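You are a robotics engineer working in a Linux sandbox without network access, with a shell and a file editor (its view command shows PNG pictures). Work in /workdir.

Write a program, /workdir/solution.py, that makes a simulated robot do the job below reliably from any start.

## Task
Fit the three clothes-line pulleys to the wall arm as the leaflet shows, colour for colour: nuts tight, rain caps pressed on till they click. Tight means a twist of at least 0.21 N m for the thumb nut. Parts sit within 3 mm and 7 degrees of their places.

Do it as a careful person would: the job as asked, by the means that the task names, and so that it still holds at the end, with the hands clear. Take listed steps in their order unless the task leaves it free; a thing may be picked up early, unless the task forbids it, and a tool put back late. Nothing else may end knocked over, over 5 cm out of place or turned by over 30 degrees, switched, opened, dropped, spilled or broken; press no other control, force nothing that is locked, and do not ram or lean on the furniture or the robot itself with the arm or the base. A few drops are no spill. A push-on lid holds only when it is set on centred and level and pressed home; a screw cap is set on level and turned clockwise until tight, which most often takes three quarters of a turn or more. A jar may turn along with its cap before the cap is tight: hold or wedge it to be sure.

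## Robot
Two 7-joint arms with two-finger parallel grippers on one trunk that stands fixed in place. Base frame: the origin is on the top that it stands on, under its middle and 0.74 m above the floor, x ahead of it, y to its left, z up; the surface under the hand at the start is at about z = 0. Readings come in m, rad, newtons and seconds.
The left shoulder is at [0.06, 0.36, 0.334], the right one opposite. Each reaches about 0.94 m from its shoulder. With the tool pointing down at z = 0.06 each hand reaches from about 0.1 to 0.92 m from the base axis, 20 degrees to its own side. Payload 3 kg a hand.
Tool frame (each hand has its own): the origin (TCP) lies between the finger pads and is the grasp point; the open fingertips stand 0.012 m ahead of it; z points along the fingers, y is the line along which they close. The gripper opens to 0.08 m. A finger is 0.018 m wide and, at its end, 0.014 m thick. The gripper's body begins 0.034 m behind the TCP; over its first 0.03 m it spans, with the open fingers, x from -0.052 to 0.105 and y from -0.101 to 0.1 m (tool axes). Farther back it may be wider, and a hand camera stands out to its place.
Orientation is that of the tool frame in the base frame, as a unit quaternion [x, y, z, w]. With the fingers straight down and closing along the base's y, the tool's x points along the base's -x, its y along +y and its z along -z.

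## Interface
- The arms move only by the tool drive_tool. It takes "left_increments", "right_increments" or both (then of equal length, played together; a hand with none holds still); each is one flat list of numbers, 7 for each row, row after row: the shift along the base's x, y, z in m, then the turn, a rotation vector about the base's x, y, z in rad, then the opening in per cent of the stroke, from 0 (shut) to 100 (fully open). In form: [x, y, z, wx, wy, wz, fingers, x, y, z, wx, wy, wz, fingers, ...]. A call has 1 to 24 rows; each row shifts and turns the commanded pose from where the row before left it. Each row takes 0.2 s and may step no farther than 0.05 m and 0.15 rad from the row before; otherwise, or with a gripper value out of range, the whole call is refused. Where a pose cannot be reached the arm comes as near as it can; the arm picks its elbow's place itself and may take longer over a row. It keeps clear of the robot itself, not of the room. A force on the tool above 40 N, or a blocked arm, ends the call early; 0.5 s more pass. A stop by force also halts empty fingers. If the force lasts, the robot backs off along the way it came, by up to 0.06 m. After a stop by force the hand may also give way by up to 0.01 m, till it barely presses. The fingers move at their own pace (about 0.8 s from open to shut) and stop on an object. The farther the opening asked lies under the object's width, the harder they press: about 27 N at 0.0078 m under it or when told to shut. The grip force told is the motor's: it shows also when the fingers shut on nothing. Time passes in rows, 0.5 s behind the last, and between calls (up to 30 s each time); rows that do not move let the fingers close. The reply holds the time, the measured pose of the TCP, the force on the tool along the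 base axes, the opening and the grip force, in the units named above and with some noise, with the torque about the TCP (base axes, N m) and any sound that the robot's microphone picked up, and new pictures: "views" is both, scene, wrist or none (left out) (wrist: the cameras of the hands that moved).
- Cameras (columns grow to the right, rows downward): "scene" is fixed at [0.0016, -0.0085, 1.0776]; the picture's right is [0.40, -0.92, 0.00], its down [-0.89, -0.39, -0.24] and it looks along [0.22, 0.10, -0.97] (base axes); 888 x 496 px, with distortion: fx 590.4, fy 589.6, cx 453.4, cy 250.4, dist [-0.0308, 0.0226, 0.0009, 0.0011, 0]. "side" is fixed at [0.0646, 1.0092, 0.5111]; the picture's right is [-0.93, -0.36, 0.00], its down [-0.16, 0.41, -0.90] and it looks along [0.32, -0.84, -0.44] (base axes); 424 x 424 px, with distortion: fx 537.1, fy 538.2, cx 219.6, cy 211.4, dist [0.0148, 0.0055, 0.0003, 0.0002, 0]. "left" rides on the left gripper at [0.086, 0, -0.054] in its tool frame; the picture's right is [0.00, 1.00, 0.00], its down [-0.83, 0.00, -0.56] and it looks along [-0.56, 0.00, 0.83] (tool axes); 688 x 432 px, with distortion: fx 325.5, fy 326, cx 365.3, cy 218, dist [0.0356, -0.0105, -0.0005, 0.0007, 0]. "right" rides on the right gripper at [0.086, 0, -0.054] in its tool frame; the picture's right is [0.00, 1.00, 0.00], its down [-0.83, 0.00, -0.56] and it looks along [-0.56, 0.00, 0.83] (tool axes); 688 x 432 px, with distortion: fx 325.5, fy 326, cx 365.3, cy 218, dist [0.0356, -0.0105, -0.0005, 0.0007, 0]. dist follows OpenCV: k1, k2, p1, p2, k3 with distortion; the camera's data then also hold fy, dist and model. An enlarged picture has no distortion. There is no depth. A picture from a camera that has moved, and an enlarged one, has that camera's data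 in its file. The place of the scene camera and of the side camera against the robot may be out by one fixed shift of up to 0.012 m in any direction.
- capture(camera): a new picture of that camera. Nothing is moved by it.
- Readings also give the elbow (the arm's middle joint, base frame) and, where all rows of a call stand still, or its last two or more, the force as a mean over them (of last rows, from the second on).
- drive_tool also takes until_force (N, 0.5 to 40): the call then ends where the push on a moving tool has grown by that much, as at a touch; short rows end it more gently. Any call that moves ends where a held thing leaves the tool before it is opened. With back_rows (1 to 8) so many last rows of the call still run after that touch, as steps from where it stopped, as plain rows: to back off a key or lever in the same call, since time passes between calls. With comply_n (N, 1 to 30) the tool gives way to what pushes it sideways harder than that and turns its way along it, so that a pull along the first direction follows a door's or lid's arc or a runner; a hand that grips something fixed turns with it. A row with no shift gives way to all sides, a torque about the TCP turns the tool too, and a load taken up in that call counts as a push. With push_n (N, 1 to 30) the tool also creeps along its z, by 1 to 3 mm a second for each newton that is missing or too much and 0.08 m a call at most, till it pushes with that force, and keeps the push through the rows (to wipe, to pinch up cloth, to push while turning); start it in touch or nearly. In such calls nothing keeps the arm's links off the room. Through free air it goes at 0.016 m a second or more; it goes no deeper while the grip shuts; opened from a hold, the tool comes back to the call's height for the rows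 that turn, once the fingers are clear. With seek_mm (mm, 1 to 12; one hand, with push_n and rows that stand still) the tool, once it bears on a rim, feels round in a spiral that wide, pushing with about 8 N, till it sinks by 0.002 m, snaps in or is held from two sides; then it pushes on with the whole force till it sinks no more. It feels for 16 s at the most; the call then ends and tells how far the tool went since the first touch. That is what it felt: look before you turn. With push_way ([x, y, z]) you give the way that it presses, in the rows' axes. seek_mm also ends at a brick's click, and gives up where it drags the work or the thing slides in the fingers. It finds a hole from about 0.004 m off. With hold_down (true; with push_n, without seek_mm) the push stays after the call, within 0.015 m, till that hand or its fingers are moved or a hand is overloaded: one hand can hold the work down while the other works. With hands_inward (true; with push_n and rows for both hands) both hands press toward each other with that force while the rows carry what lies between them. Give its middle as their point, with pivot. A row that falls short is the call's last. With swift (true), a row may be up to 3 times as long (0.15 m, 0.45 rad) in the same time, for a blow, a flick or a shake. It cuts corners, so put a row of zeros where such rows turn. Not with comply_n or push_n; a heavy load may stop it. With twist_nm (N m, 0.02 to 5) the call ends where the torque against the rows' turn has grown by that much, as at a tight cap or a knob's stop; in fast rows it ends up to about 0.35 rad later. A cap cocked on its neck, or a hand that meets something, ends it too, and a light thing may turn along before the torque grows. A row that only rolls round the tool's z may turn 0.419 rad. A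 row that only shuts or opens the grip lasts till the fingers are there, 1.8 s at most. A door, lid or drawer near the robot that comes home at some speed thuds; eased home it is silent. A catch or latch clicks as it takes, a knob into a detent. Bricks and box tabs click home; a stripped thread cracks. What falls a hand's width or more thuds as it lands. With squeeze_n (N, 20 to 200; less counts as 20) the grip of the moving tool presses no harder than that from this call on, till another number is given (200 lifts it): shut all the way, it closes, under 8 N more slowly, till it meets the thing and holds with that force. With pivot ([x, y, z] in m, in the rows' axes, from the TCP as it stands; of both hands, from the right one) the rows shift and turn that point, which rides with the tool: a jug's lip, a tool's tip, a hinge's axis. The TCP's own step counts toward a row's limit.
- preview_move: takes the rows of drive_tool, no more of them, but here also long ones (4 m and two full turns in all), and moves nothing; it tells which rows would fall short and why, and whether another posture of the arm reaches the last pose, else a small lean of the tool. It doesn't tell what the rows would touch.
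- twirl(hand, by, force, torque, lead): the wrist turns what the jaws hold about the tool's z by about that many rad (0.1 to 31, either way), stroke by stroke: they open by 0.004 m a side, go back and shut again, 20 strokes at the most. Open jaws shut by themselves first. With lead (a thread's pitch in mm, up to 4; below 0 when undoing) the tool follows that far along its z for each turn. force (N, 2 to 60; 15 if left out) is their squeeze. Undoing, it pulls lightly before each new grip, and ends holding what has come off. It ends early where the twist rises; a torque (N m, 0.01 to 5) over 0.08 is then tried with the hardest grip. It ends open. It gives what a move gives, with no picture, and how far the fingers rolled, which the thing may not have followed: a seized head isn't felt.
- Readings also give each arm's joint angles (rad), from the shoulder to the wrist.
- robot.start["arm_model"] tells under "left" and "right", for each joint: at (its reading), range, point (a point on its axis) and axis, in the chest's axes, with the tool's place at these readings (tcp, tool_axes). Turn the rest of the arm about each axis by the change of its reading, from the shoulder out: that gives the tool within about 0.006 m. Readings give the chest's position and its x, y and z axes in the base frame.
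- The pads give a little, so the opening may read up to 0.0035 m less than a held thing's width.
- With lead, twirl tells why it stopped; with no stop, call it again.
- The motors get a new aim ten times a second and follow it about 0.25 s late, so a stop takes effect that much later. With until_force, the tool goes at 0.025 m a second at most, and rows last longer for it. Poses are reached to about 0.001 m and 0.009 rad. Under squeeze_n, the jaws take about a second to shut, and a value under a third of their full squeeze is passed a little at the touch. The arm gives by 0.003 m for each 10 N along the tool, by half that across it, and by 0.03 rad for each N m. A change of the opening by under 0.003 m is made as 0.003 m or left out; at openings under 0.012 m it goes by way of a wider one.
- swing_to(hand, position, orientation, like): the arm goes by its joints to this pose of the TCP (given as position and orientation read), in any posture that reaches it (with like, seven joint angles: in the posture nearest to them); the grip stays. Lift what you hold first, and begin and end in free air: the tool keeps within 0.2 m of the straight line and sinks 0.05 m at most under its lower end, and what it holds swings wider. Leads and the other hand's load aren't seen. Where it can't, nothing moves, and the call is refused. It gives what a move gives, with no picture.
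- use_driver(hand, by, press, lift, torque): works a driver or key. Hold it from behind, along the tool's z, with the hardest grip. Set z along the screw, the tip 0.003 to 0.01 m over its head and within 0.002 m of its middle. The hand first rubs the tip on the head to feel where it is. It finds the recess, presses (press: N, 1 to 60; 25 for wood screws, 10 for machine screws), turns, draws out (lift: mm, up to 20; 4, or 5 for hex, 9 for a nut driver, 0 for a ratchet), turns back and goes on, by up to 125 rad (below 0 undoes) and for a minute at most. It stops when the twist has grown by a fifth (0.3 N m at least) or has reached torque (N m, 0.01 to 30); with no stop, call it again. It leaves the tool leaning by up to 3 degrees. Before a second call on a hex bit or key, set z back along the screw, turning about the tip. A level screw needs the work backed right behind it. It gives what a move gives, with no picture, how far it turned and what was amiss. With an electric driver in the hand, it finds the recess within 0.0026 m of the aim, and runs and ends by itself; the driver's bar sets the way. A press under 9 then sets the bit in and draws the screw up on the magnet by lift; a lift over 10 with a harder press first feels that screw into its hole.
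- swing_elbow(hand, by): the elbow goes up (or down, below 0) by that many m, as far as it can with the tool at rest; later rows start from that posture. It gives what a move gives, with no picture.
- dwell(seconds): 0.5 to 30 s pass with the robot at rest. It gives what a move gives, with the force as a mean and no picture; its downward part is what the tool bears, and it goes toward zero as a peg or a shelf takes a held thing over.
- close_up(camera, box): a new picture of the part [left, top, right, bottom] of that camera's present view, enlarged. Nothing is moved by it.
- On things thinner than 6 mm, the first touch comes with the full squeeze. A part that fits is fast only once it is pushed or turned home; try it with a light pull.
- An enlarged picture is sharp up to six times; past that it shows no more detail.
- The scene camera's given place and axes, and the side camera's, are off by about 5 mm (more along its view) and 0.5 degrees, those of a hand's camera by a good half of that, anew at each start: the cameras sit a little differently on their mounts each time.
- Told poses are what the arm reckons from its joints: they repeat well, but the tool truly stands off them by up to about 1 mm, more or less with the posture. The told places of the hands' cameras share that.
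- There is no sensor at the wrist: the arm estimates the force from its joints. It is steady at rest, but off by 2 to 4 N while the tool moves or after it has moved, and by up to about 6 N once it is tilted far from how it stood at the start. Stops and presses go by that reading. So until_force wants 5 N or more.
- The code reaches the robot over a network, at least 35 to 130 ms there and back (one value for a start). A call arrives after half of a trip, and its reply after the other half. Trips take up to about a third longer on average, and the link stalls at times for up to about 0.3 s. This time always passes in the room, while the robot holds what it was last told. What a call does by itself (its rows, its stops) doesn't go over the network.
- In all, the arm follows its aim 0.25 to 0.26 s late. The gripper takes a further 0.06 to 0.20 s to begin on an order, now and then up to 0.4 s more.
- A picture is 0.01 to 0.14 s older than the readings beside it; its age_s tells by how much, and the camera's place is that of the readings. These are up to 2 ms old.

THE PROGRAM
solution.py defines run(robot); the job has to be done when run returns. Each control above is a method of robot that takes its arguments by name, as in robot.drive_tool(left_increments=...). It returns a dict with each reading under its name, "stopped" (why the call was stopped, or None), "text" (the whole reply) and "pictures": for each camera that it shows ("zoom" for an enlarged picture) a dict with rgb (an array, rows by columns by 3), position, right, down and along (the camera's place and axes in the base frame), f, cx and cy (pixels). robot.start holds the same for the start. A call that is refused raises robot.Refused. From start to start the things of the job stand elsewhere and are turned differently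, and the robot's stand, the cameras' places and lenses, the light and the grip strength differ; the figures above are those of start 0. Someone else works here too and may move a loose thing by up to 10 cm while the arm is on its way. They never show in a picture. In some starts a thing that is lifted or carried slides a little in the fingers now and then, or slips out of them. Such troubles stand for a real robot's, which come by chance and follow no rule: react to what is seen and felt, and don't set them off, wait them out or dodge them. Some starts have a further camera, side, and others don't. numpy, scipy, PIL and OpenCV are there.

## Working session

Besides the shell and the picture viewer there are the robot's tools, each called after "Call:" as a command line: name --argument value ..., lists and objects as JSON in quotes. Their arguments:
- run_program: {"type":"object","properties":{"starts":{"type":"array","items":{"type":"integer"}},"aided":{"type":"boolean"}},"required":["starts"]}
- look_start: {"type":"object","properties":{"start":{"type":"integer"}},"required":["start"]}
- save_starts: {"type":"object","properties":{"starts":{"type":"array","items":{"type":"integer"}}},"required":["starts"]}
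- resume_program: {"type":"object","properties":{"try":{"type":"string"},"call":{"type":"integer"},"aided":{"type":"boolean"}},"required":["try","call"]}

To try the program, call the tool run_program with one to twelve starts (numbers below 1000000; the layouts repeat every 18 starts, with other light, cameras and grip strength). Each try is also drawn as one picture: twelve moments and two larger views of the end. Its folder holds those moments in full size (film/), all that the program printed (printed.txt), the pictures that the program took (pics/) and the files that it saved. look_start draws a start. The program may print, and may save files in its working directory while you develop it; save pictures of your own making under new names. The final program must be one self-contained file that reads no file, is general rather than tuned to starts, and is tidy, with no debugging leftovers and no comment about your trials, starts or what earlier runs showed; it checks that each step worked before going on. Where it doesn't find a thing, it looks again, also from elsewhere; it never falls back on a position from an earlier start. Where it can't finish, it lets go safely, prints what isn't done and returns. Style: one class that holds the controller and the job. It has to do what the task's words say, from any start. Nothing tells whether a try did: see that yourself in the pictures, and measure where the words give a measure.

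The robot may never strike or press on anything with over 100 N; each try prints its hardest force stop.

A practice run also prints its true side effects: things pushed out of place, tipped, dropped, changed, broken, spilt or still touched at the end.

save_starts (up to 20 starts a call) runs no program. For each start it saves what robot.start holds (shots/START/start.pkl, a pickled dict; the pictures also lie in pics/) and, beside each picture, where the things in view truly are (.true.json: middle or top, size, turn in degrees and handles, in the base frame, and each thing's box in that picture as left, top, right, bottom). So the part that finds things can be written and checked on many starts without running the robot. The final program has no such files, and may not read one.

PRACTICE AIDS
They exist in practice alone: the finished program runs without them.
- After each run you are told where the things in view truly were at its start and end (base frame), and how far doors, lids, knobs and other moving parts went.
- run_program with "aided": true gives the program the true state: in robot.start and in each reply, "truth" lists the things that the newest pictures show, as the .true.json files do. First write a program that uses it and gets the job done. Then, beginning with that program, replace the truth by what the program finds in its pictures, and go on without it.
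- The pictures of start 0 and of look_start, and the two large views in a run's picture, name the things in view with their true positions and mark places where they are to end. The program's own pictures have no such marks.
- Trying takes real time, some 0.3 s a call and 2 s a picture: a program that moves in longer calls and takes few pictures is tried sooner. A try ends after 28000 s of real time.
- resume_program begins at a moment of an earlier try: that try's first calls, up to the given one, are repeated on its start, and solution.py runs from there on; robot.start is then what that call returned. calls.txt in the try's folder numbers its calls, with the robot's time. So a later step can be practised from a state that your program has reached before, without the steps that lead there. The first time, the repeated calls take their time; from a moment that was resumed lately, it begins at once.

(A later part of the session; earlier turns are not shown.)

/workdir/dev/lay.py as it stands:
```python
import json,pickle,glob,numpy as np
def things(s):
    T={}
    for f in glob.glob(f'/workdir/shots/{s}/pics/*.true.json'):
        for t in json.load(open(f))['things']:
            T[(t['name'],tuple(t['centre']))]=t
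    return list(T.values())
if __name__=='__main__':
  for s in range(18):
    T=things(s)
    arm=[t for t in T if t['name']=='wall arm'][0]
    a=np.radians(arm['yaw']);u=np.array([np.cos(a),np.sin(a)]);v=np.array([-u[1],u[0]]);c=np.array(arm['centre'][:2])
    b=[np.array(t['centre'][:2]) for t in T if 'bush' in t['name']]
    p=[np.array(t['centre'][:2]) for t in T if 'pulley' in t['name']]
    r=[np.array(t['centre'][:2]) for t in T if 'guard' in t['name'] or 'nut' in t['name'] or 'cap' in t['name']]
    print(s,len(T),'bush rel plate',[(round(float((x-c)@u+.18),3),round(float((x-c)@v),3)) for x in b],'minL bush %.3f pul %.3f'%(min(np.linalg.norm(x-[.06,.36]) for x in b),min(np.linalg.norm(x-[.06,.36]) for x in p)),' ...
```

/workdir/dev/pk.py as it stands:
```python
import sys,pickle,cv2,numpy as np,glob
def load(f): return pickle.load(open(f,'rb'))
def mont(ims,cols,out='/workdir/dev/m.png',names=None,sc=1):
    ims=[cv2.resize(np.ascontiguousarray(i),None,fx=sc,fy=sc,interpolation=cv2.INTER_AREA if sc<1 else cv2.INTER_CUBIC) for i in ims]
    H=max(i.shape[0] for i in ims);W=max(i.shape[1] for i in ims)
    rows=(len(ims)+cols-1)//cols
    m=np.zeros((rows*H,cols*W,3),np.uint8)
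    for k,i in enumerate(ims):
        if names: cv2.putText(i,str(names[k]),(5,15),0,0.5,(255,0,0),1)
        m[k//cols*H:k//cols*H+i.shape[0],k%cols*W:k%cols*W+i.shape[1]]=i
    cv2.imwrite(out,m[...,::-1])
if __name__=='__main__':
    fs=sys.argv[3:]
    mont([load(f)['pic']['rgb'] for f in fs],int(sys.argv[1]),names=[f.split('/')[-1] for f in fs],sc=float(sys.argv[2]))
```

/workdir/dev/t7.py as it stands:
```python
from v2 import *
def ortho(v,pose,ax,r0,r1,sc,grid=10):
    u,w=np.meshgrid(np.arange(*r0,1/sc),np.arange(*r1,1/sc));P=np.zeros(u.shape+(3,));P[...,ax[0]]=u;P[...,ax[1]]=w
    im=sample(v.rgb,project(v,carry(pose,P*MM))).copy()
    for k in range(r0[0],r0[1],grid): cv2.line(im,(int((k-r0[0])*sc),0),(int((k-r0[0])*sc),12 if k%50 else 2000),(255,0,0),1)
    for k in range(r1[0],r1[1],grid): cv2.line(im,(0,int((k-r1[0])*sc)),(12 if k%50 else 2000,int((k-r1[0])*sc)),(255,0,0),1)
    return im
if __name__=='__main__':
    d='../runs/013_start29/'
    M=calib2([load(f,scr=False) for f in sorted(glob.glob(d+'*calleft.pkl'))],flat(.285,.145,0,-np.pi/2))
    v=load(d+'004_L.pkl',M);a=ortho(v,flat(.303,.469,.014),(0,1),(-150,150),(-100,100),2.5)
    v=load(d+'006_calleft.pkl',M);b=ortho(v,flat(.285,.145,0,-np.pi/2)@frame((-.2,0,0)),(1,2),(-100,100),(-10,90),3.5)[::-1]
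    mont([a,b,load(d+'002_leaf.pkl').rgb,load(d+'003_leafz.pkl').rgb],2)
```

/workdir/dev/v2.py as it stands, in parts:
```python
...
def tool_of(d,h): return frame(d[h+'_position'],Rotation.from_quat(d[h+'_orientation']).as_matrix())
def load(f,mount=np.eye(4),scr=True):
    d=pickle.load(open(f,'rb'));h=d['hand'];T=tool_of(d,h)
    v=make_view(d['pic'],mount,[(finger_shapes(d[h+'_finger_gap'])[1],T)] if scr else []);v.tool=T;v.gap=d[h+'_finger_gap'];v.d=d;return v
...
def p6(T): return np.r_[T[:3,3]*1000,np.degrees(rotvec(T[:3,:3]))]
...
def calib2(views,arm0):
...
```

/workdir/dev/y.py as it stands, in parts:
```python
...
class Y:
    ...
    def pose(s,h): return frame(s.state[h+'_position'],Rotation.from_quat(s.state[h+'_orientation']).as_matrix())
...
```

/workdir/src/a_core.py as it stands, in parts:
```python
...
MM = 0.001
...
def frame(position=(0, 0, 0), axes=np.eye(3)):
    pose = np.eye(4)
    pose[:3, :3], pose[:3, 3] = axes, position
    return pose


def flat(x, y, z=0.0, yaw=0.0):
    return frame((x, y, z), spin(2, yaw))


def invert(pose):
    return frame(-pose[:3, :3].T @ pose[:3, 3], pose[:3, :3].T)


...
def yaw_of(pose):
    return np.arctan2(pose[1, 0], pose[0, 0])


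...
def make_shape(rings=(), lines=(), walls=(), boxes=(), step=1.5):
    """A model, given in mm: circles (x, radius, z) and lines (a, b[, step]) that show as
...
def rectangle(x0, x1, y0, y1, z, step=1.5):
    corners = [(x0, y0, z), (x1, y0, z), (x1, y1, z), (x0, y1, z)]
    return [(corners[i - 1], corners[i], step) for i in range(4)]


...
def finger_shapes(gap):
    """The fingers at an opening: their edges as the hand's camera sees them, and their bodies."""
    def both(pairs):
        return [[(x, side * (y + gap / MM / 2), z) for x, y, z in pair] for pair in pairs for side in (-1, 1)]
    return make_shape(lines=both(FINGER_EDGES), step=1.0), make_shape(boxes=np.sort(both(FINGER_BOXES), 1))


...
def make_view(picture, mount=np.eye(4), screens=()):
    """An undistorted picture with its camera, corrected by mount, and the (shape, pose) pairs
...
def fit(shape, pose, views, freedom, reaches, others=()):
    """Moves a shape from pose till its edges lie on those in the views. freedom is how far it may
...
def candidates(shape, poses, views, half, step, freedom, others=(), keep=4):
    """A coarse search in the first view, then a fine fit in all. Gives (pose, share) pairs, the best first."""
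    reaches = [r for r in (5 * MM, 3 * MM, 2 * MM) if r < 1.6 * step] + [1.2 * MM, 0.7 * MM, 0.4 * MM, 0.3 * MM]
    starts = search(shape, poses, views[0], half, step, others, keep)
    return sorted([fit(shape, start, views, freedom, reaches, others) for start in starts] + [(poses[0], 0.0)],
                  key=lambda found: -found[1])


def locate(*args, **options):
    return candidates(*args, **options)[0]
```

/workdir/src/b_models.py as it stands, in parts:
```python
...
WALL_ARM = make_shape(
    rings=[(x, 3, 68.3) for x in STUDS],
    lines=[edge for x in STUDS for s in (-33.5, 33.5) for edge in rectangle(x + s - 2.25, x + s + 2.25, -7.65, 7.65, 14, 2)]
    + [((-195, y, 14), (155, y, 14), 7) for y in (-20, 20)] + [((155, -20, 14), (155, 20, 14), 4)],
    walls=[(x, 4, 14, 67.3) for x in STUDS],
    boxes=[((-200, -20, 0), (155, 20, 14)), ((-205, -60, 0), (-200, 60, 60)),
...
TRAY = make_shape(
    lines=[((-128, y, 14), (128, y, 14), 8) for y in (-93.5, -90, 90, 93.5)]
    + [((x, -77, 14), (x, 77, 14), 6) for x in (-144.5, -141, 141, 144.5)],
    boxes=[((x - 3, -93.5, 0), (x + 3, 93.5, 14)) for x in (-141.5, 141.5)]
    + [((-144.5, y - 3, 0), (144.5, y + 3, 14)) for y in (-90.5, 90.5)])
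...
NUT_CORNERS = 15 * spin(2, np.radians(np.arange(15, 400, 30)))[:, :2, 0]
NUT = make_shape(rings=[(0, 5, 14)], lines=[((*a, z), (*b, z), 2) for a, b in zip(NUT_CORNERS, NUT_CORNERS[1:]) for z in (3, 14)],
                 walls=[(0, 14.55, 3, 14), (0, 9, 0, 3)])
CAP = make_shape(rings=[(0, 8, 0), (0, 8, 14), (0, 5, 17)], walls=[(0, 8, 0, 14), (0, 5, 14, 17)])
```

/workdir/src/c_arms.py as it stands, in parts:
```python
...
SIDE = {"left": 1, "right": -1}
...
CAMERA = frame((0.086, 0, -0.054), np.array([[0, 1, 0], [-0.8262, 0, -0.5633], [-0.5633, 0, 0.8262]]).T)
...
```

View /workdir/dev/m.png

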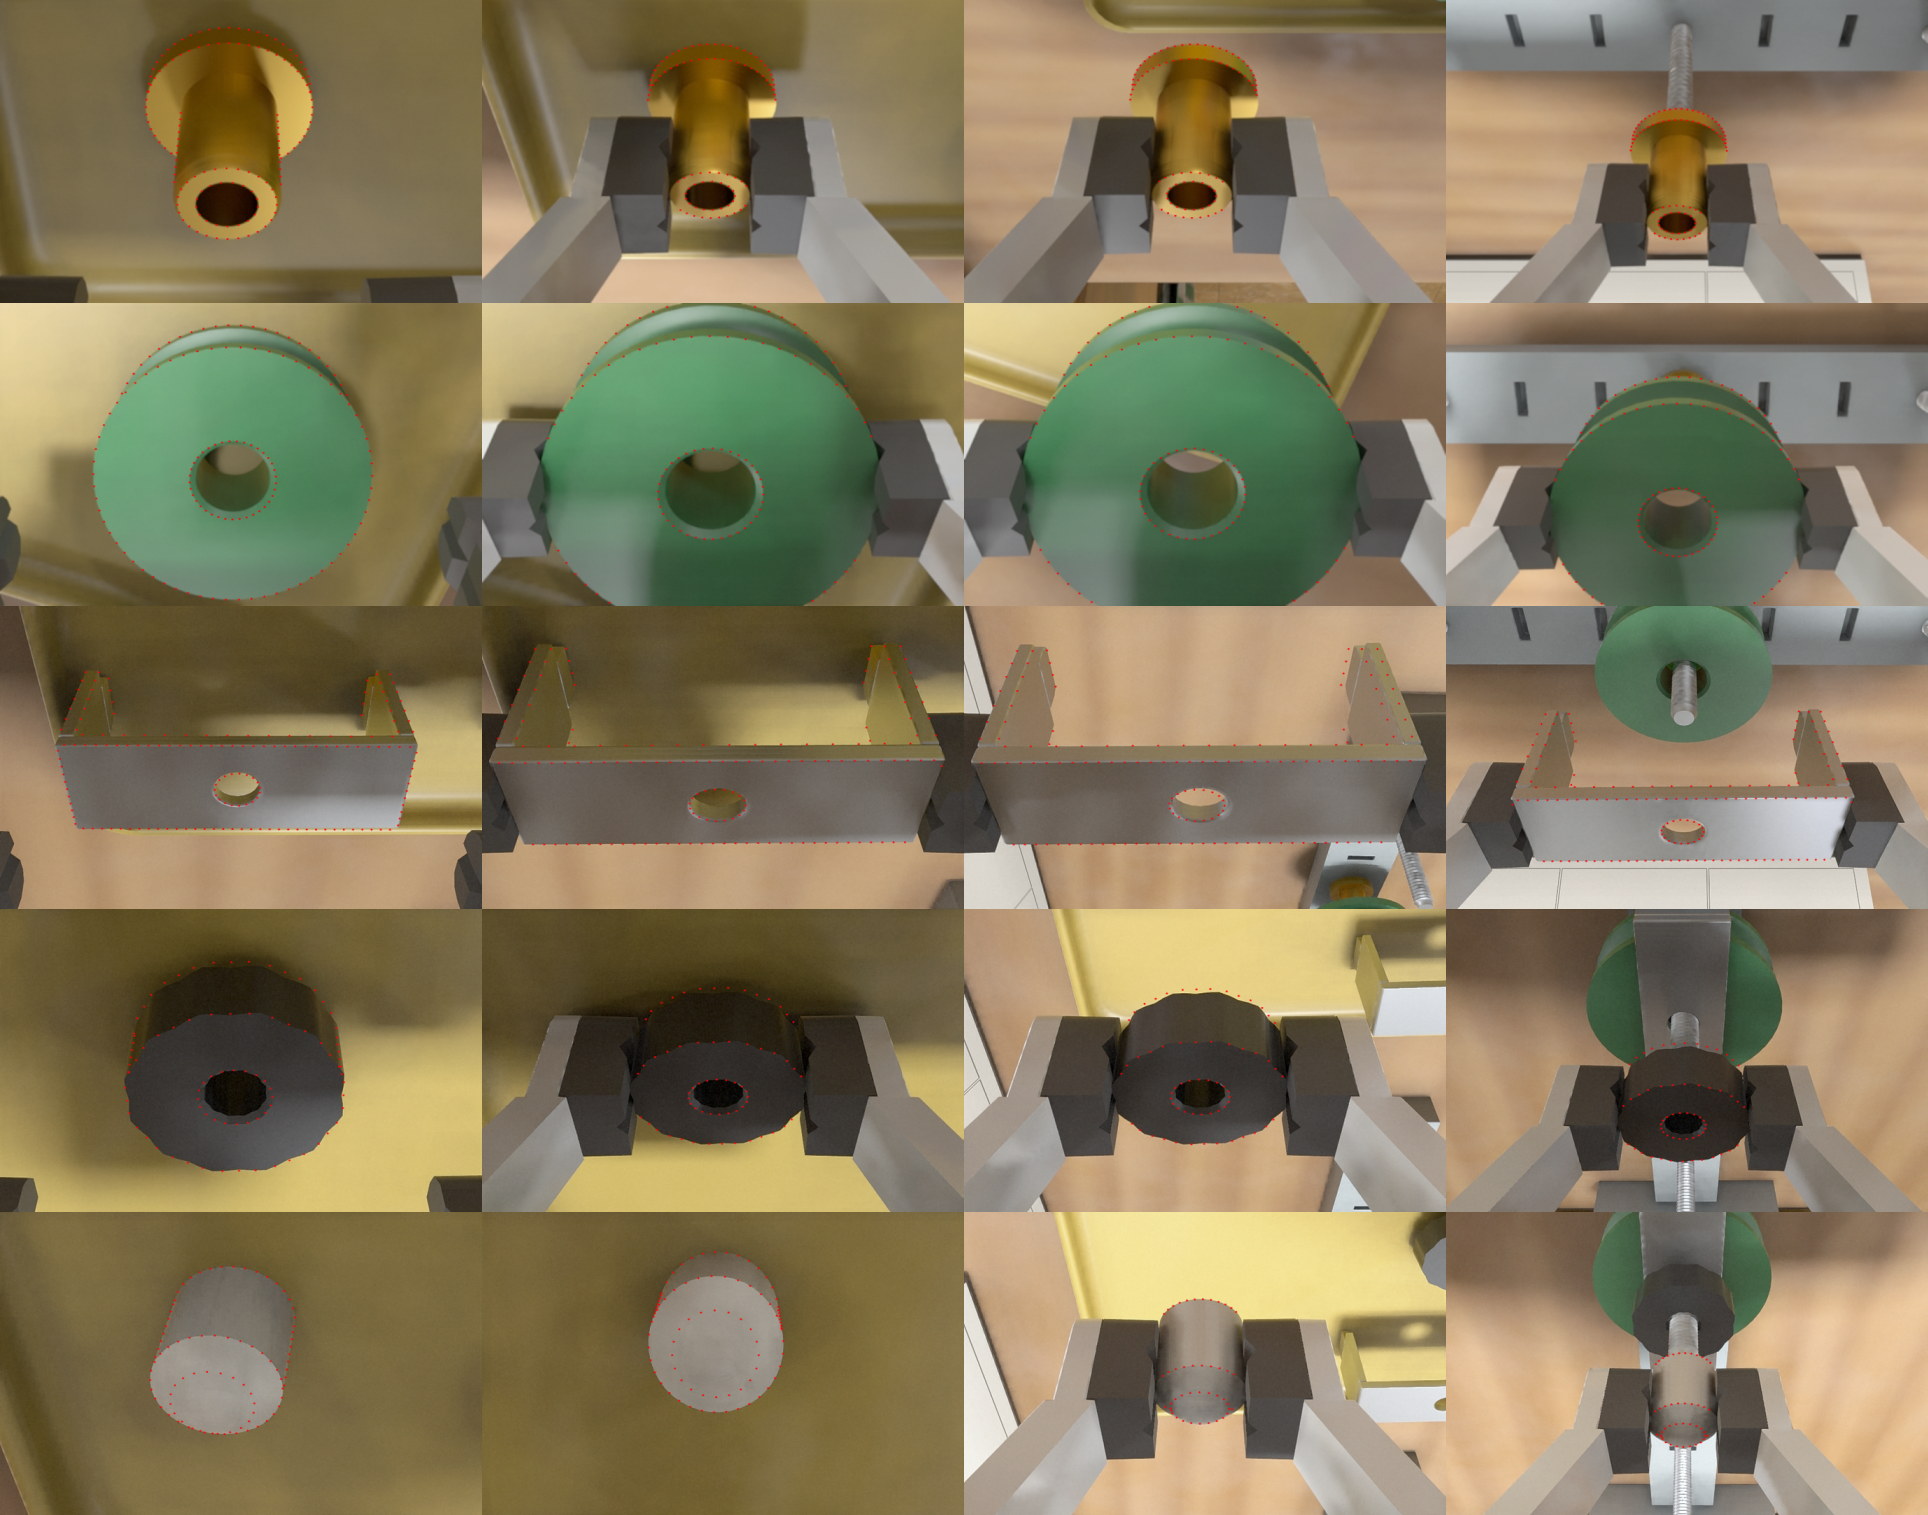

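```bash
cd /workdir/dev; head -qn2 ../runs/013_start*/printed.txt | head -12; python3 - <<'E'
from v2 import *
exec(open('../src/c_arms.py').read())
for s in range(0,18,2):
    d=pickle.load(open(f'../shots/{s}/start.pkl','rb'))
    print(s,[p6(invert(CAMERA)@invert(tool_of(d,h))@make_view(d['pictures'][h]).pose) for h in SIDE],d['pictures']['left']['f'],d['pictures']['left']['cx'],d['pictures']['left']['cy'],d['pictures']['left']['rgb'].shape)
for f in sorted(glob.glob('../runs/006_start3/0[23]*.pkl')):
    v=load(f);print(f,p6(invert(v.tool)@v.pose@invert(CAMERA)))
E
cat ../runs/013_start18/calls.txt | head -12 | cut -c1-200
```

```text
left [0.5808 0.1932 0.3296] [ 0.0857  0.     -0.0538]
right [ 0.4577 -0.2723  0.339 ] [ 0.0861 -0.0002 -0.0541]
left [0.649  0.1524 0.3068] [ 0.0867  0.0005 -0.0539]
right [ 0.464  -0.25    0.3347] [ 0.0859  0.0001 -0.0541]
left [0.5519 0.2246 0.3298] [ 0.0869 -0.0003 -0.0533]
right [ 0.5152 -0.3349  0.2844] [ 0.0865 -0.0004 -0.0541]
left [0.5988 0.0195 0.3438] [ 0.0866  0.0002 -0.0539]
right [ 0.3809 -0.4606  0.3243] [ 0.0864  0.0006 -0.054 ]
left [0.6509 0.2346 0.2498] [ 0.0856 -0.0003 -0.0539]
right [ 0.5279 -0.2854  0.3132] [ 0.0863 -0.0005 -0.054 ]
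left [0.5448 0.1286 0.3189] [ 0.0869 -0.0002 -0.0538]
right [ 0.5456 -0.3874  0.3115] [ 0.0861  0.0004 -0.0541]
0 [array([-0.573, -0.386, -0.142,  0.003,  0.047,  0.013]), array([ 0.1  , -0.3  , -0.447,  0.005, -0.023,  0.096])] 325.5 365.3 218.0 (432, 688, 3)
2 [array([ 0.2  ,  0.165,  0.113,  0.024, -0.028, -0.055]), array([-0.1  , -0.056,  0.083,  0.016, -0.03 , -0.035])] 325.5 365.3 218.0 (432, 688, 3)
4 [array([-0.3  , -0.004,  0.361,  0.045, -0.016,  0.033]), array([-0.2  , -0.37 ,  0.023,  0.053, -0.061,  0.057])] 325.5 365.3 218.0 (432, 688, 3)
6 [array([0.263, 0.305, 0.086, 0.024, 0.066, 0.023]), array([-0.1  ,  0.304,  0.086,  0.016,  0.043, -0.007])] 325.5 365.3 218.0 (432, 688, 3)
8 [array([ 0.327, -0.692, -0.23 , -0.013,  0.077,  0.038]), array([ 0.   , -0.195,  0.109, -0.005,  0.042,  0.123])] 325.5 365.3 218.0 (432, 688, 3)
10 [array([ 0.5  , -0.274, -0.308,  0.021,  0.076, -0.026]), array([ 0.3  , -0.143,  0.387, -0.009,  0.073, -0.104])] 325.5 365.3 218.0 (432, 688, 3)
12 [array([-0.173, -0.413, -0.282,  0.073,  0.042, -0.061]), array([ 0.327, -0.331, -0.226,  0.   ,  0.042, -0.032])] 325.5 365.3 218.0 (432, 688, 3)
14 [array([ 0.3  , -0.665, -0.09 ,  0.086, -0.028, -0.143]), array([ 0.234, -0.308,  0.132,  0.129, -0.052, -0.188])] 325.5 365.3 218.0 (432, 688, 3)
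16 [array([-0.5  , -0.218, -0.391,  0.091,  0.079, -0.023]), array([ 0.072,  0.009, -0.028,  0.07 ,  0.08 ,  0.033])] 325.5 365.3 218.0 (432, 688, 3)
../runs/006_start3/020_calright.pkl [0.436 0.054 0.107 0.046 0.14  0.002]
../runs/006_start3/021_calright.pkl [0.436 0.054 0.107 0.046 0.14  0.002]
../runs/006_start3/022_guardz.pkl [ 0.111  0.061  0.287 -0.068  0.092 -0.024]
../runs/006_start3/023_guardheld0.pkl [-0.11   0.115  0.546 -0.047  0.068 -0.045]
../runs/006_start3/024_guardheld.pkl [ 0.161  0.533  0.082 -0.102  0.079 -0.073]
../runs/006_start3/025_guardover.pkl [0.385 0.237 0.386 0.074 0.192 0.044]
../runs/006_start3/026_guardoverz.pkl [0.385 0.237 0.386 0.074 0.192 0.044]
../runs/006_start3/027_guarddown.pkl [ 0.382 -0.008  0.281  0.099  0.189  0.058]
../runs/006_start3/028_guardleft.pkl [0.282 0.273 0.481 0.069 0.189 0.09 ]
../runs/006_start3/029_nutz.pkl [-0.204  0.298  0.245 -0.039  0.098  0.047]
../runs/006_start3/030_nutheld0.pkl [ 0.239  0.008  0.129 -0.06   0.192  0.075]
../runs/006_start3/031_nutheld.pkl [ 0.142 -0.179  0.173 -0.101  0.17  -0.019]
../runs/006_start3/032_nutover.pkl [ 0.068  0.071  0.24  -0.087  0.124  0.042]
../runs/006_start3/033_nutoverz.pkl [ 0.068  0.071  0.24  -0.087  0.124  0.042]
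../runs/006_start3/034_nutdown.pkl [-0.194  0.053  0.081 -0.004  0.113 -0.015]
1 2.6 s drive_tool
2 2.7 s capture
3 2.8 s close_up
4 5.8 s drive_tool
5 8.0 s drive_tool
6 8.1 s capture
7 8.1 s close_up
8 10.7 s drive_tool
9 10.8 s capture
10 10.9 s close_up
11 14.1 s drive_tool
12 14.2 s capture
```

```bash
cd /workdir/dev; python3 - <<'E'
from v2 import *
ims=[]
for f,b in (('009_start3/003',(230,90,460,330)),('009_start3/006',(230,130,460,370)),('005_start3/053',(230,90,460,330)),('005_start3/047',(200,60,480,340)),('006_start3/031',(200,100,490,360)),('005_start3/052',(170,60,520,400))):
    v=load(glob.glob('../runs/'+f+'*')[0]);im=v.rgb[b[1]:b[3],b[0]:b[2]].astype(float)
    lo,hi=np.percentile(im,[2,99 if 'nut' not in glob.glob('../runs/'+f+'*')[0] else 60]);ims.append(cv2.resize(np.uint8(np.clip((im-lo)/(hi-lo),0,1)*255),None,fx=500/im.shape[1],fy=500/im.shape[1],interpolation=cv2.INTER_CUBIC))
mont(ims,3)
E
```

```text
(no output)
```

View /workdir/dev/m.png

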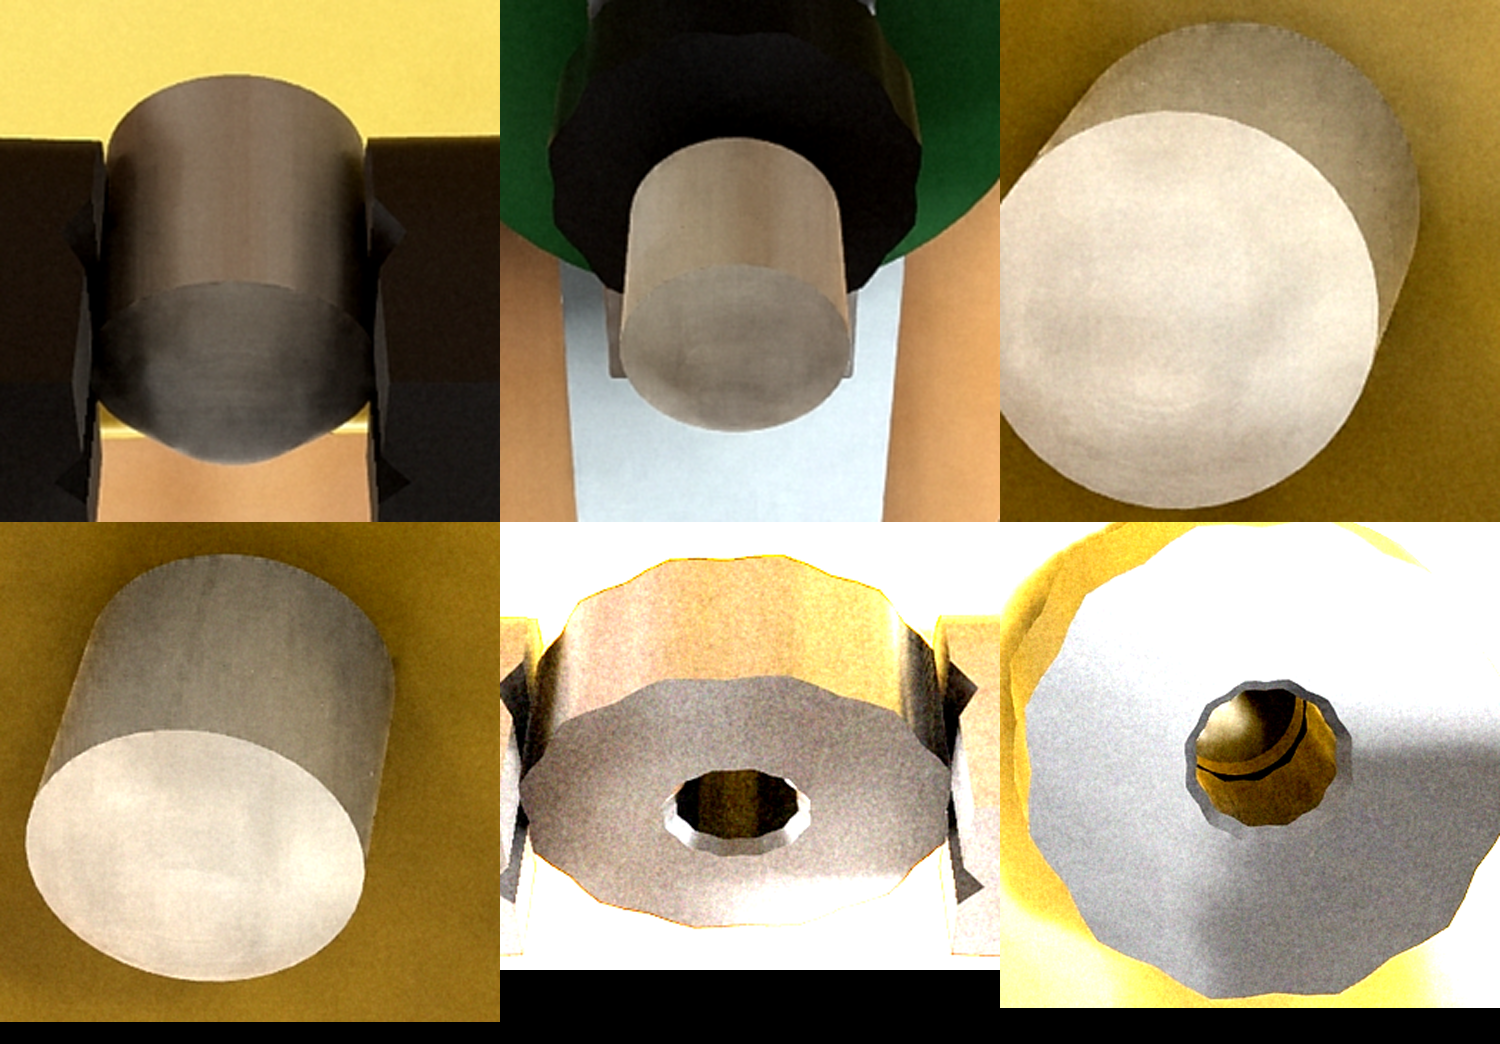

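```bash
cd /workdir/dev; python3 - <<'E'
s=open('v2.py').read()
s=s.replace("def load(f,mount=np.eye(4),scr=True):\n    d=pickle.load(open(f,'rb'));h=d['hand'];T=tool_of(d,h)","exec(open('/workdir/src/c_arms.py').read())\ndef load(f,mount=np.eye(4),scr=True):\n    d=pickle.load(open(f,'rb'));h=d['hand'];T=make_view(d['pic']).pose@invert(CAMERA)")
open('v2.py','w').write(s)
E
cat > t9.py <<'E'
from v2 import *
R='../runs/006_start3/'
A0=flat(.335,.145,0,-np.pi/2)
M={h:calib2([load(f,scr=False) for f in sorted(glob.glob(R+f'*cal{h}.pkl'))],A0) for h in('left','right')}
def L(f):
    f=glob.glob(('../runs/' if '/' in f else R)+f+'*')[0];return load(f,M[pickle.load(open(f,'rb'))['hand']])
V=[L(f) for f in ('005_start3/046','005_start3/049','005_start3/052','029','030')]
def nut(lo,r0,r1,top=14,hole=5):
    a=np.radians(np.arange(15,376,15));c=np.c_[np.cos(a),np.sin(a)]*np.where(np.arange(len(a))%2,r1,r0)[:,None]
    return make_shape(rings=[(0,hole,top)],lines=[((*p,z),(*q,z),2) for p,q in zip(c,c[1:]) for z in (lo,top)],walls=[(0,r1,lo,lo+5),(0,r1,lo+5,top)])
def ev(S):
    o=[]
    for v in V:
        P,sh=locate(S,[flat(.43,-.171,.0038,.04)],[v],[1*MM,1*MM,0],1*MM,[3*MM,3*MM,3*MM,.002,.002,.1]);o.append(np.r_[p6(P)[[0,1,2,5]],sh])
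    o=np.array(o);return o[:,4].round(2),o[:,2].round(2),o[:,:2].std(0).round(2)
for lo in (3,3.5,4,4.5,5):print(lo,*ev(nut(lo,15,14.3)))
for r0,r1 in((15,14.5),(15,14.3),(15,14.1),(15,13.9),(15.1,14.2),(14.9,14.2)):print(r0,r1,*ev(nut(4,r0,r1)))
for h in (4.6,4.8,5,5.2):print(h,*ev(nut(4,15,14.2,hole=h)))
E
python3 t9.py
```

```text
  fingers [ 1.999 -0.112  2.457 -0.025  0.149 -0.142] 0.86 arm [334.047 144.938  -0.965  -0.025   0.035 -89.831] [ 0.039 -0.006] 0.83
  fingers [ 2.025 -0.174  2.48  -0.063  0.138 -0.138] 0.86 arm [334.135 144.931  -0.973   0.009  -0.004 -89.836] [-0.009 -0.003] 0.83
  fingers [ 1.123  2.201  4.584 -0.079 -0.056  0.057] 0.96 arm [334.304 144.776  -0.808  -0.186   0.001 -90.139] [0.119 0.117] 0.79
  fingers [ 0.672  2.028  4.664 -0.198  0.144 -0.027] 0.95 arm [334.573 144.939  -0.819  -0.007   0.008 -89.956] [ 0.009 -0.001] 0.79
3 [0.77 0.68 0.73 0.69 0.77] [4.17 4.09 4.43 4.01 3.69] [0.44 0.27]
3.5 [0.77 0.83 0.88 0.74 0.78] [4.15 4.05 4.39 3.98 3.65] [0.43 0.25]
4 [0.95 0.96 0.88 0.89 0.97] [4.16 4.08 4.43 3.99 3.72] [0.44 0.28]
4.5 [0.78 0.82 0.88 0.75 0.77] [4.24 4.15 4.56 4.05 3.71] [0.47 0.28]
5 [0.77 0.75 0.83 0.71 0.75] [4.21 4.11 4.56 4.02 3.7 ] [0.46 0.26]
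15 14.5 [0.96 0.93 0.9  0.9  0.97] [3.6  3.53 3.51 3.52 3.42] [0.29 0.16]
15 14.3 [0.95 0.96 0.88 0.89 0.97] [4.16 4.08 4.43 3.99 3.72] [0.44 0.28]
15 14.1 [0.94 0.95 0.87 0.87 0.97] [4.74 4.64 5.37 4.49 4.03] [0.62 0.41]
15 13.9 [0.95 0.9  0.86 0.85 0.99] [5.29 5.21 6.29 4.96 4.33] [0.81 0.55]
15.1 14.2 [0.94 0.96 0.87 0.89 0.97] [4.18 4.08 4.45 4.   3.75] [0.44 0.28]
14.9 14.2 [0.95 0.93 0.88 0.87 0.97] [4.73 4.65 5.34 4.49 4.01] [0.62 0.41]
4.6 [0.8  0.84 0.75 0.8  0.8 ] [4.45 4.35 4.9  4.24 3.87] [0.53 0.34]
4.8 [0.87 0.87 0.78 0.85 0.91] [4.46 4.36 4.9  4.24 3.88] [0.53 0.34]
5 [0.94 0.95 0.88 0.89 0.97] [4.45 4.36 4.89 4.24 3.88] [0.53 0.34]
5.2 [0.79 0.8  0.73 0.78 0.83] [4.45 4.35 4.89 4.23 3.87] [0.53 0.34]
```

```bash
cd /workdir/dev; python3 - <<'E'
s=open('../src/b_models.py').read()
s=s.replace("for z in (3, 14)],\n                 walls=[(0, 14.55, 3, 14), (0, 9, 0, 3)])","for z in (4, 14)],\n                 walls=[(0, 14.55, 4, 9), (0, 14.55, 9, 14), (0, 9, 0, 4)])")
s=s.replace("rings=[(0, 8, 0), (0, 8, 14), (0, 5, 17)], walls=[(0, 8, 0, 14), (0, 5, 14, 17)]","rings=[(0, 8, 0), (0, 8, 14)], walls=[(0, 8, 0, 14), (0, 5.5, 14, 15.8), (0, 3, 15, 17)]")
open('../src/b_models.py','w').write(s)
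E
python3 t8.py
```

```text
  fingers [ 1.999 -0.112  2.457 -0.025  0.149 -0.142] 0.86 arm [334.047 144.938  -0.965  -0.025   0.035 -89.831] [ 0.039 -0.006] 0.83
  fingers [ 2.025 -0.174  2.48  -0.063  0.138 -0.138] 0.86 arm [334.135 144.931  -0.973   0.009  -0.004 -89.836] [-0.009 -0.003] 0.83
  fingers [ 1.123  2.201  4.584 -0.079 -0.056  0.057] 0.96 arm [334.304 144.776  -0.808  -0.186   0.001 -90.139] [0.119 0.117] 0.79
  fingers [ 0.672  2.028  4.664 -0.198  0.144 -0.027] 0.95 arm [334.573 144.939  -0.819  -0.007   0.008 -89.956] [ 0.009 -0.001] 0.79
004 table [436.25  428.007   3.123  -0.014  -0.061   0.002] 0.98 0.07
005 hand [ -0.115  -0.094 -24.346  -0.136   0.144  90.   ] 0.97 0.06
006 hand [ -0.018  -0.024 -24.366   0.017  -0.33   90.   ] 0.94 0.05
008 hand [  0.026  -0.078 -24.518   0.109   0.124  90.001] 0.96 0.06
011 table [435.986 515.147   3.258  -0.072  -0.058   0.001] 0.87 0.06
012 hand [  4.762  -0.08  -17.16  -16.334 -15.44   88.875] 0.95 0.05
013 hand [  4.778  -0.046 -17.219 -16.141 -15.44   88.911] 0.91 0.05
015 hand [  4.798  -0.028 -17.267 -15.958 -15.55   88.948] 0.79 0.05
022 table [ 434.596 -110.816    3.175    0.116    0.08     1.72 ] 0.73 0.05
023 hand [  0.05   -0.106 -30.325   0.282   0.244  90.637] 0.86 0.06
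024 hand [ -0.369  -0.338 -30.115   0.382   0.487  90.422] 0.81 0.06
026 hand [  0.012  -0.123 -30.316   0.433   0.106  90.965] 0.83 0.05
029 table [ 429.846 -171.182    3.648   -0.007    0.023    2.469] 0.77 0.05
030 hand [ -0.288  -0.084 -13.98   -0.319   0.024  92.571] 0.92 0.05
031 hand [  0.03   -0.077 -14.153  -0.466  -0.074  92.761] 0.92 0.05
033 hand [ -0.026  -0.08  -14.211  -0.209  -0.11   98.461] 0.95 0.05
005_start3/047 table [ 431.838 -224.938    3.672    0.01    -0.004   -0.   ] 1.0 0.05
005_start3/050 table [ 432.144 -225.46     3.666    0.022    0.056    0.   ] 0.98 0.05
009_start3/003 hand [ -0.19    0.033 -15.227   0.479  -0.193  90.   ] 0.79 0.04
009_start3/004 hand [ -0.449   0.017 -15.095   0.536   0.016  90.   ] 0.78 0.04
```

```bash
cd /workdir/dev; cat > t10.py <<'E'
from v2 import *
from lay import things
import time,io,contextlib
out={};E=[]
for d in sorted(glob.glob('../runs/013_start*')):
    s=int(d.split('start')[1]);a=[t for t in things(s%18) if t['name']=='wall arm'][0];A=flat(*a['centre'][:2],0,np.radians(a['yaw']))@flat(.025,0)
    for h in SIDE:
        V=[load(f,scr=False) for f in sorted(glob.glob(d+f'/*cal{h}.pkl'))]
        with contextlib.redirect_stdout(io.StringIO()): M=calib2(V,A)
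        P,sh=fit(WALL_ARM,A,V,[3*MM]*3+[.01]*3,np.array([2,1,.6,.4,.3])*MM,[(finger_shapes(.08)[1],V[0].tool)])
        out[s,h]=M;E.append(np.r_[p6(M),(P[:3,3]-A[:3,3])*1000,np.degrees(yaw_of(P))-a['yaw'],sh]);print(s,h,E[-1].round(2))
    out[s]=A
print(np.mean(E,0),np.std(E,0));print(np.mean(E[::2],0),np.mean(E[1::2],0))
pickle.dump(out,open('cal13.pkl','wb'))
E
time python3 t10.py
```

```text
18 left [ 0.19  0.95  0.35 -0.04  0.13  0.02  0.36  0.05 -0.91 -0.11  0.95]
18 right [ 2.54 -0.73 -0.04 -0.2   0.38 -0.01 -0.44 -0.06 -0.7   0.06  0.92]
19 left [-0.27  2.15 -4.25  0.14  0.32 -0.14 -0.73  0.2  -0.83  0.16  0.91]
19 right [ 0.52 -1.24  0.76 -0.34  0.06  0.    0.15  0.26 -0.62  0.08  0.92]
20 left [-4.39  3.08  5.95 -0.06  0.18  0.2  -0.12  0.17 -1.25  0.6   0.92]
20 right [-1.81  0.44  4.25 -0.17  0.37 -0.18 -0.2  -0.7  -1.49  0.78  0.92]
22 left [-1.85 -0.36 -1.99 -0.37  0.12  0.06 -0.39 -0.47 -0.77  0.64  0.92]
22 right [-1.69  0.28  4.61  0.1   0.26 -0.22 -0.31 -0.12 -0.92  0.6   0.92]
23 left [-0.36 -3.08 -7.3   0.21  0.3  -0.07 -0.07  0.17 -0.76  0.21  0.93]
23 right [ 1.61 -1.23 -7.78  0.01  0.27 -0.41  0.22 -0.26 -0.41 -0.04  0.94]
25 left [ 1.72  3.11 -5.69  0.08  0.44 -0.4  -1.1  -0.38 -0.8   0.09  0.96]
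25 right [-1.88 -0.44  3.04  0.07 -0.15 -0.24 -0.8   0.5  -0.51  0.16  0.95]
27 left [-2.58 -0.96 -3.09  0.    0.23  0.32 -0.13  0.01 -0.71  0.02  0.95]
27 right [-2.24  3.29  5.84  0.43  0.21 -0.23 -0.08  0.18 -0.25 -0.04  0.93]
29 left [-2.13 -1.49 -0.52 -0.08  0.03 -0.13 -0.47  0.37 -1.22  0.05  0.93]
29 right [-1.54 -2.1  -3.53  0.15  0.32 -0.04 -0.52  0.09 -1.16  0.24  0.91]
31 left [ 0.29 -1.67 -2.95 -0.11 -0.06 -0.05 -0.81  0.28 -0.96 -0.26  0.86]
31 right [-2.02 -2.14  6.51  0.16  0.51 -0.01 -1.03 -1.03 -1.2   0.07  0.94]
32 left [-2.86 -0.54  0.14  0.02 -0.19  0.12 -0.26 -0.54 -0.81  0.12  0.9 ]
32 right [-2.71  1.75 -1.03 -0.09  0.04  0.06 -1.71  0.35 -1.19  0.23  0.89]
34 left [-0.34  1.03  1.09 -0.21 -0.03  0.08 -0.71 -0.13 -0.82  0.1   0.86]
34 right [-0.79  2.03  2.02 -0.   -0.01  0.29 -0.5   0.5  -0.81  0.11  0.92]
35 left [ 3.43  0.72  1.02 -0.1  -0.17 -0.01 -0.33 -0.1  -0.75 -0.16  0.94]
35 right [-2.58  1.29  1.35  0.06 -0.1   0.08 -0.73 -0.06 -1.17  0.06  0.94]
[-0.907  0.172 -0.051 -0.015  0.145 -0.037 -0.446 -0.031 -0.876  0.156  0.923] [1.855 1.757 3.924 0.174 0.198 0.181 0.453 0.373 0.285 0.252 0.024]
[-0.763  0.244 -1.437 -0.044  0.109  0.002 -0.395 -0.031 -0.883  0.12   0.92 ] [-1.05   0.1    1.335  0.014  0.18  -0.076 -0.496 -0.031 -0.87   0.192  0.926]
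real	0m9.507s
user	0m9.634s
sys	0m0.227s
```

```bash
cd /workdir/dev; cat > t11.py <<'E'
from v2 import *
from t7 import ortho
import time
C=pickle.load(open('cal13.pkl','rb'));SS=[k for k in C if isinstance(k,int)]
V={s:load(f'../runs/013_start{s}/004_L.pkl',C[s,'left']) for s in SS}
A={s:fit(WALL_ARM,C[s],[V[s]],[3*MM]*2+[.2*MM,.001,.001,.02],np.array([2,1,.6])*MM)[0] for s in SS}
for h in (50,56,58,60,62,64,66):
    S=make_shape(lines=rectangle(-205,-200,-60,60,h,4));o=[]
    for s in SS:
        P,sh=fit(S,A[s],[V[s]],[3*MM]*2+[.01*MM,.0001,.0001,.001],np.array([3,2,1,.6])*MM);o.append(np.r_[p6(invert(A[s])@P)[:2],sh])
    print(h,np.median(o,0),np.std(o,0))
ims=[]
for s in (22,32):
    v=load(f'../runs/013_start{s}/002_leaf.pkl',C[s,'left'])
    v=load(f'../runs/013_start{s}/006_calleft.pkl',C[s,'left']);ims.append(ortho(v,C[s]@frame((-.2,0,0)),(1,2),(-100,100),(-10,90),3.5)[::-1])
    ims.append(ortho(V[s],A[s]@frame((-.2,0,0.06)),(0,1),(-100,100),(-70,70),3))
mont(ims,2)
E
time python3 t11.py
```

```text
50 [-0.305  0.184  0.961] [0.729 0.749 0.123]
56 [0.133 0.094 0.969] [0.474 0.45  0.029]
58 [0.129 0.105 0.984] [0.3   0.206 0.031]
60 [0.165 0.093 0.969] [0.216 0.238 0.035]
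62 [ 0.284 -0.366  0.938] [0.308 0.629 0.024]
64 [0.422 0.558 0.93 ] [0.49  0.957 0.027]
66 [ 0.509 -0.021  0.93 ] [0.69  0.898 0.045]
real	0m1.251s
user	0m1.402s
sys	0m0.163s
```

View /workdir/dev/m.png

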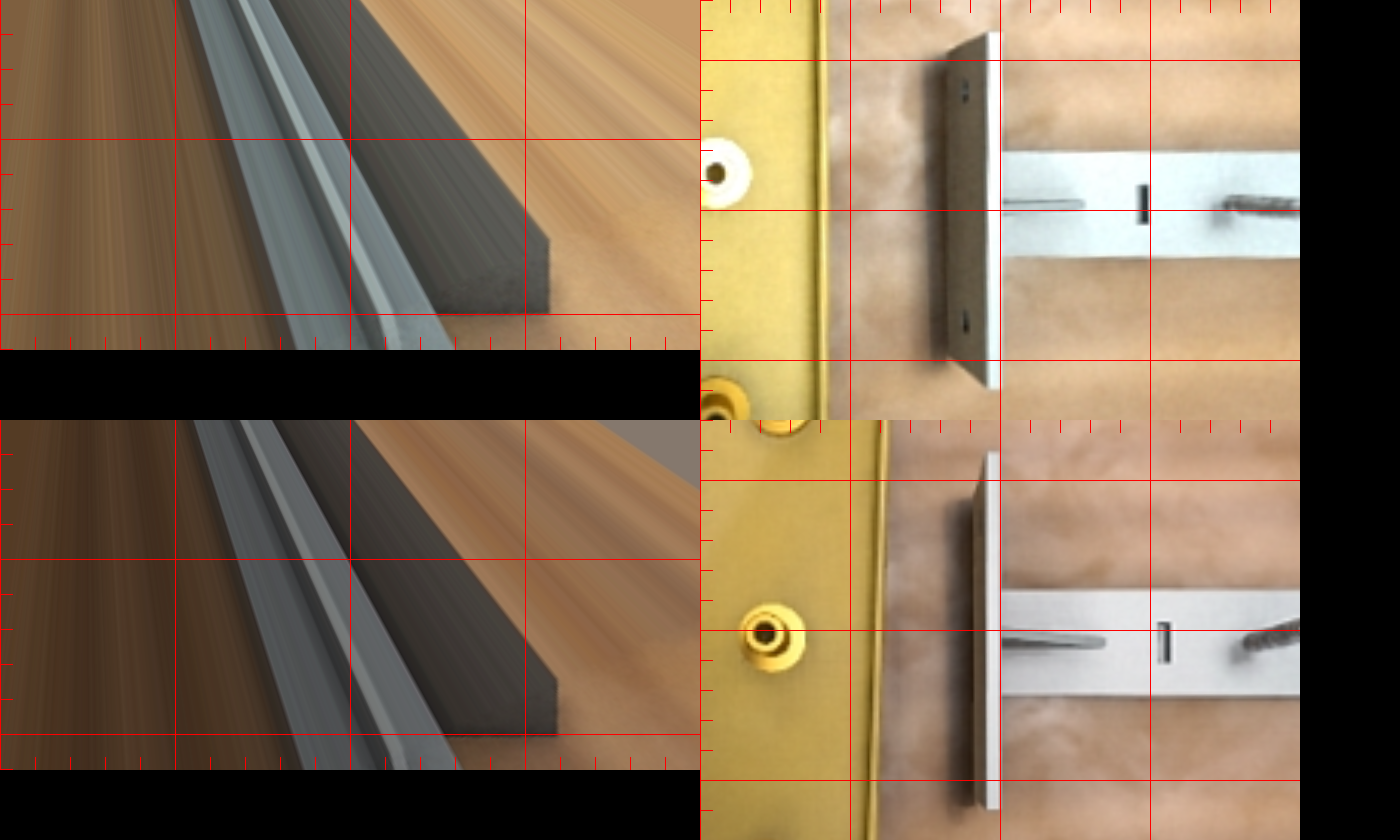

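```bash
cd /workdir/dev; python3 - <<'E'
s=open('../src/b_models.py').read()
s=s.replace("+ [((155, -20, 14), (155, 20, 14), 4)],","+ [((155, -20, 14), (155, 20, 14), 4)]\n    + rectangle(-205, -200, -60, 60, 60, 6),")
open('../src/b_models.py','w').write(s)
E
cat > t12.py <<'E'
from v2 import *
import time
from lay import things
C=pickle.load(open('cal13.pkl','rb'));SS=[k for k in C if isinstance(k,int)]
F=[.01,.01,.005,.006,.006,.1]
def yaws(xy,z,n,span=360): return [flat(*xy,z,a) for a in np.radians(np.arange(n)*span/n)]
for s in SS:
    v=load(f'../runs/013_start{s}/004_L.pkl');t=time.time()
    c=candidates(WALL_ARM,yaws((.33,.2),0,144),[v],(.15,.25,0),4*MM,F,keep=6)
    print(s,'arm',p6(invert(C[s])@c[0][0]).round(1),[round(x[1],2) for x in c],round(time.time()-t,1),end=' ')
    for f,xy in(('004_L',(.32,.42)),('000_R',(.32,-.17))):
        v=load(f'../runs/013_start{s}/{f}.pkl');t=time.time()
        c=candidates(TRAY,yaws(xy,0,60,180),[v],(.15,.2,0),4*MM,F,keep=4)
        print('tray',p6(c[0][0])[[0,1,2,5]].round(0),[round(x[1],2) for x in c[:3]],round(time.time()-t,1),end=' ')
    print()
E
time python3 t12.py | sed 's/np.float64//g'
```

```text
18 arm [ 1.4 -1.1  0.3  0.1 -0.  -0.2] [(0.86), (0.56), (0.4), (0.4), (0.35), (0.35), 0.0] 1.0 tray [343. 476.  -1.   0.] [(0.72), (0.46), (0.44)] 0.4 tray [ 304. -163.   -4.  176.] [(0.57), (0.57), (0.48)] 0.4 
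19 arm [ 2.  -2.8 -3.1  0.  -0.1  0. ] [(0.81), (0.51), (0.48), (0.38), (0.36), (0.36), 0.0] 1.1 tray [323. 471.  -1.  -1.] [(0.94), (0.76), (0.7)] 0.4 tray [ 331. -165.   -2.  178.] [(0.82), (0.63), (0.41)] 0.4 
20 arm [-4.  -3.2  5.6  0.  -0.1  0.8] [(0.87), (0.57), (0.53), (0.39), (0.38), (0.36), 0.0] 1.1 tray [340. 478.   4. 177.] [(0.72), (0.47), (0.41)] 0.4 tray [ 325. -147.    2.    5.] [(0.73), (0.62), (0.53)] 0.3 
22 arm [-0.9 -2.  -2.5 -0.1 -0.   0.6] [(0.83), (0.58), (0.41), (0.37), (0.32), (0.22), 0.0] 1.0 tray [319. 385.  -4.   2.] [(0.96), (0.62), (0.61)] 0.4 tray [ 328. -265.   -1.    2.] [(0.75), (0.63), (0.52)] 0.4 
23 arm [ 2.6  4.3 -6.9 -0.1 -0.2  0.1] [(0.82), (0.51), (0.49), (0.39), (0.38), (0.36), 0.0] 1.0 tray [303. 478.  -4.   1.] [(0.93), (0.64), (0.6)] 0.4 tray [ 277. -151.   -4.  168.] [(0.85), (0.66), (0.64)] 0.4 
25 arm [ 4.5 -5.  -5.2 -0.1 -0.3 -0.4] [(0.84), (0.52), (0.38), (0.37), (0.35), (0.33), 0.0] 1.0 tray [287. 472.  -3.   0.] [(0.91), (0.63), (0.61)] 0.3 tray [ 284. -146.    1.   -1.] [(0.57), (0.41), (0.4)] 0.4 
27 arm [-1.   1.6 -3.4  0.  -0.2  0.3] [(0.83), (0.55), (0.53), (0.39), (0.34), (0.33), 0.0] 1.0 tray [332. 473.  -3.   5.] [(0.93), (0.72), (0.66)] 0.4 tray [ 335. -158.    2.    5.] [(0.83), (0.62), (0.31)] 0.4 
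29 arm [-1.8 -0.  -0.9 -0.   0.1 -0.1] [(0.84), (0.56), (0.53), (0.39), (0.37), (0.35), 0.0] 1.0 tray [303. 468.  -2.  -0.] [(0.73), (0.46), (0.4)] 0.3 tray [ 259. -170.   -6.   -0.] [(0.83), (0.63), (0.62)] 0.3 
31 arm [ 0.9 -0.6 -2.6 -0.4  0.1 -0.4] [(0.8), (0.62), (0.45), (0.4), (0.39), (0.27), 0.0] 1.0 tray [277. 412.   1.   7.] [(0.89), (0.67), (0.58)] 0.4 tray [ 288. -194.   -3.  177.] [(0.7), (0.67), (0.57)] 0.3 
32 arm [-3.6  0.4 -1.8 -0.1  0.3  0.3] [(0.91), (0.68), (0.54), (0.36), (0.35), (0.34), 0.0] 1.0 tray [280. 432.  -1.   2.] [(0.77), (0.56), (0.41)] 0.4 tray [ 271. -190.   -4.    7.] [(0.81), (0.68), (0.63)] 0.4 
34 arm [-0.7 -3.7  1.3 -0.2  0.4  0.2] [(0.78), (0.52), (0.49), (0.4), (0.34), (0.3), 0.0] 1.0 tray [340. 473.  -0.   2.] [(0.82), (0.47), (0.39)] 0.4 tray [ 332. -130.   -0.    3.] [(0.79), (0.57), (0.56)] 0.4 
35 arm [ 2.9 -1.8 -0.5  0.2  0.1 -0.2] [(0.89), (0.59), (0.54), (0.34), (0.34), (0.31), 0.0] 1.0 tray [269. 475.   1.   2.] [(0.76), (0.67), (0.54)] 0.4 tray [ 292. -157.   -2.    0.] [(0.88), (0.7), (0.66)] 0.4 
real	0m21.761s
user	0m22.028s
sys	0m0.224s
```

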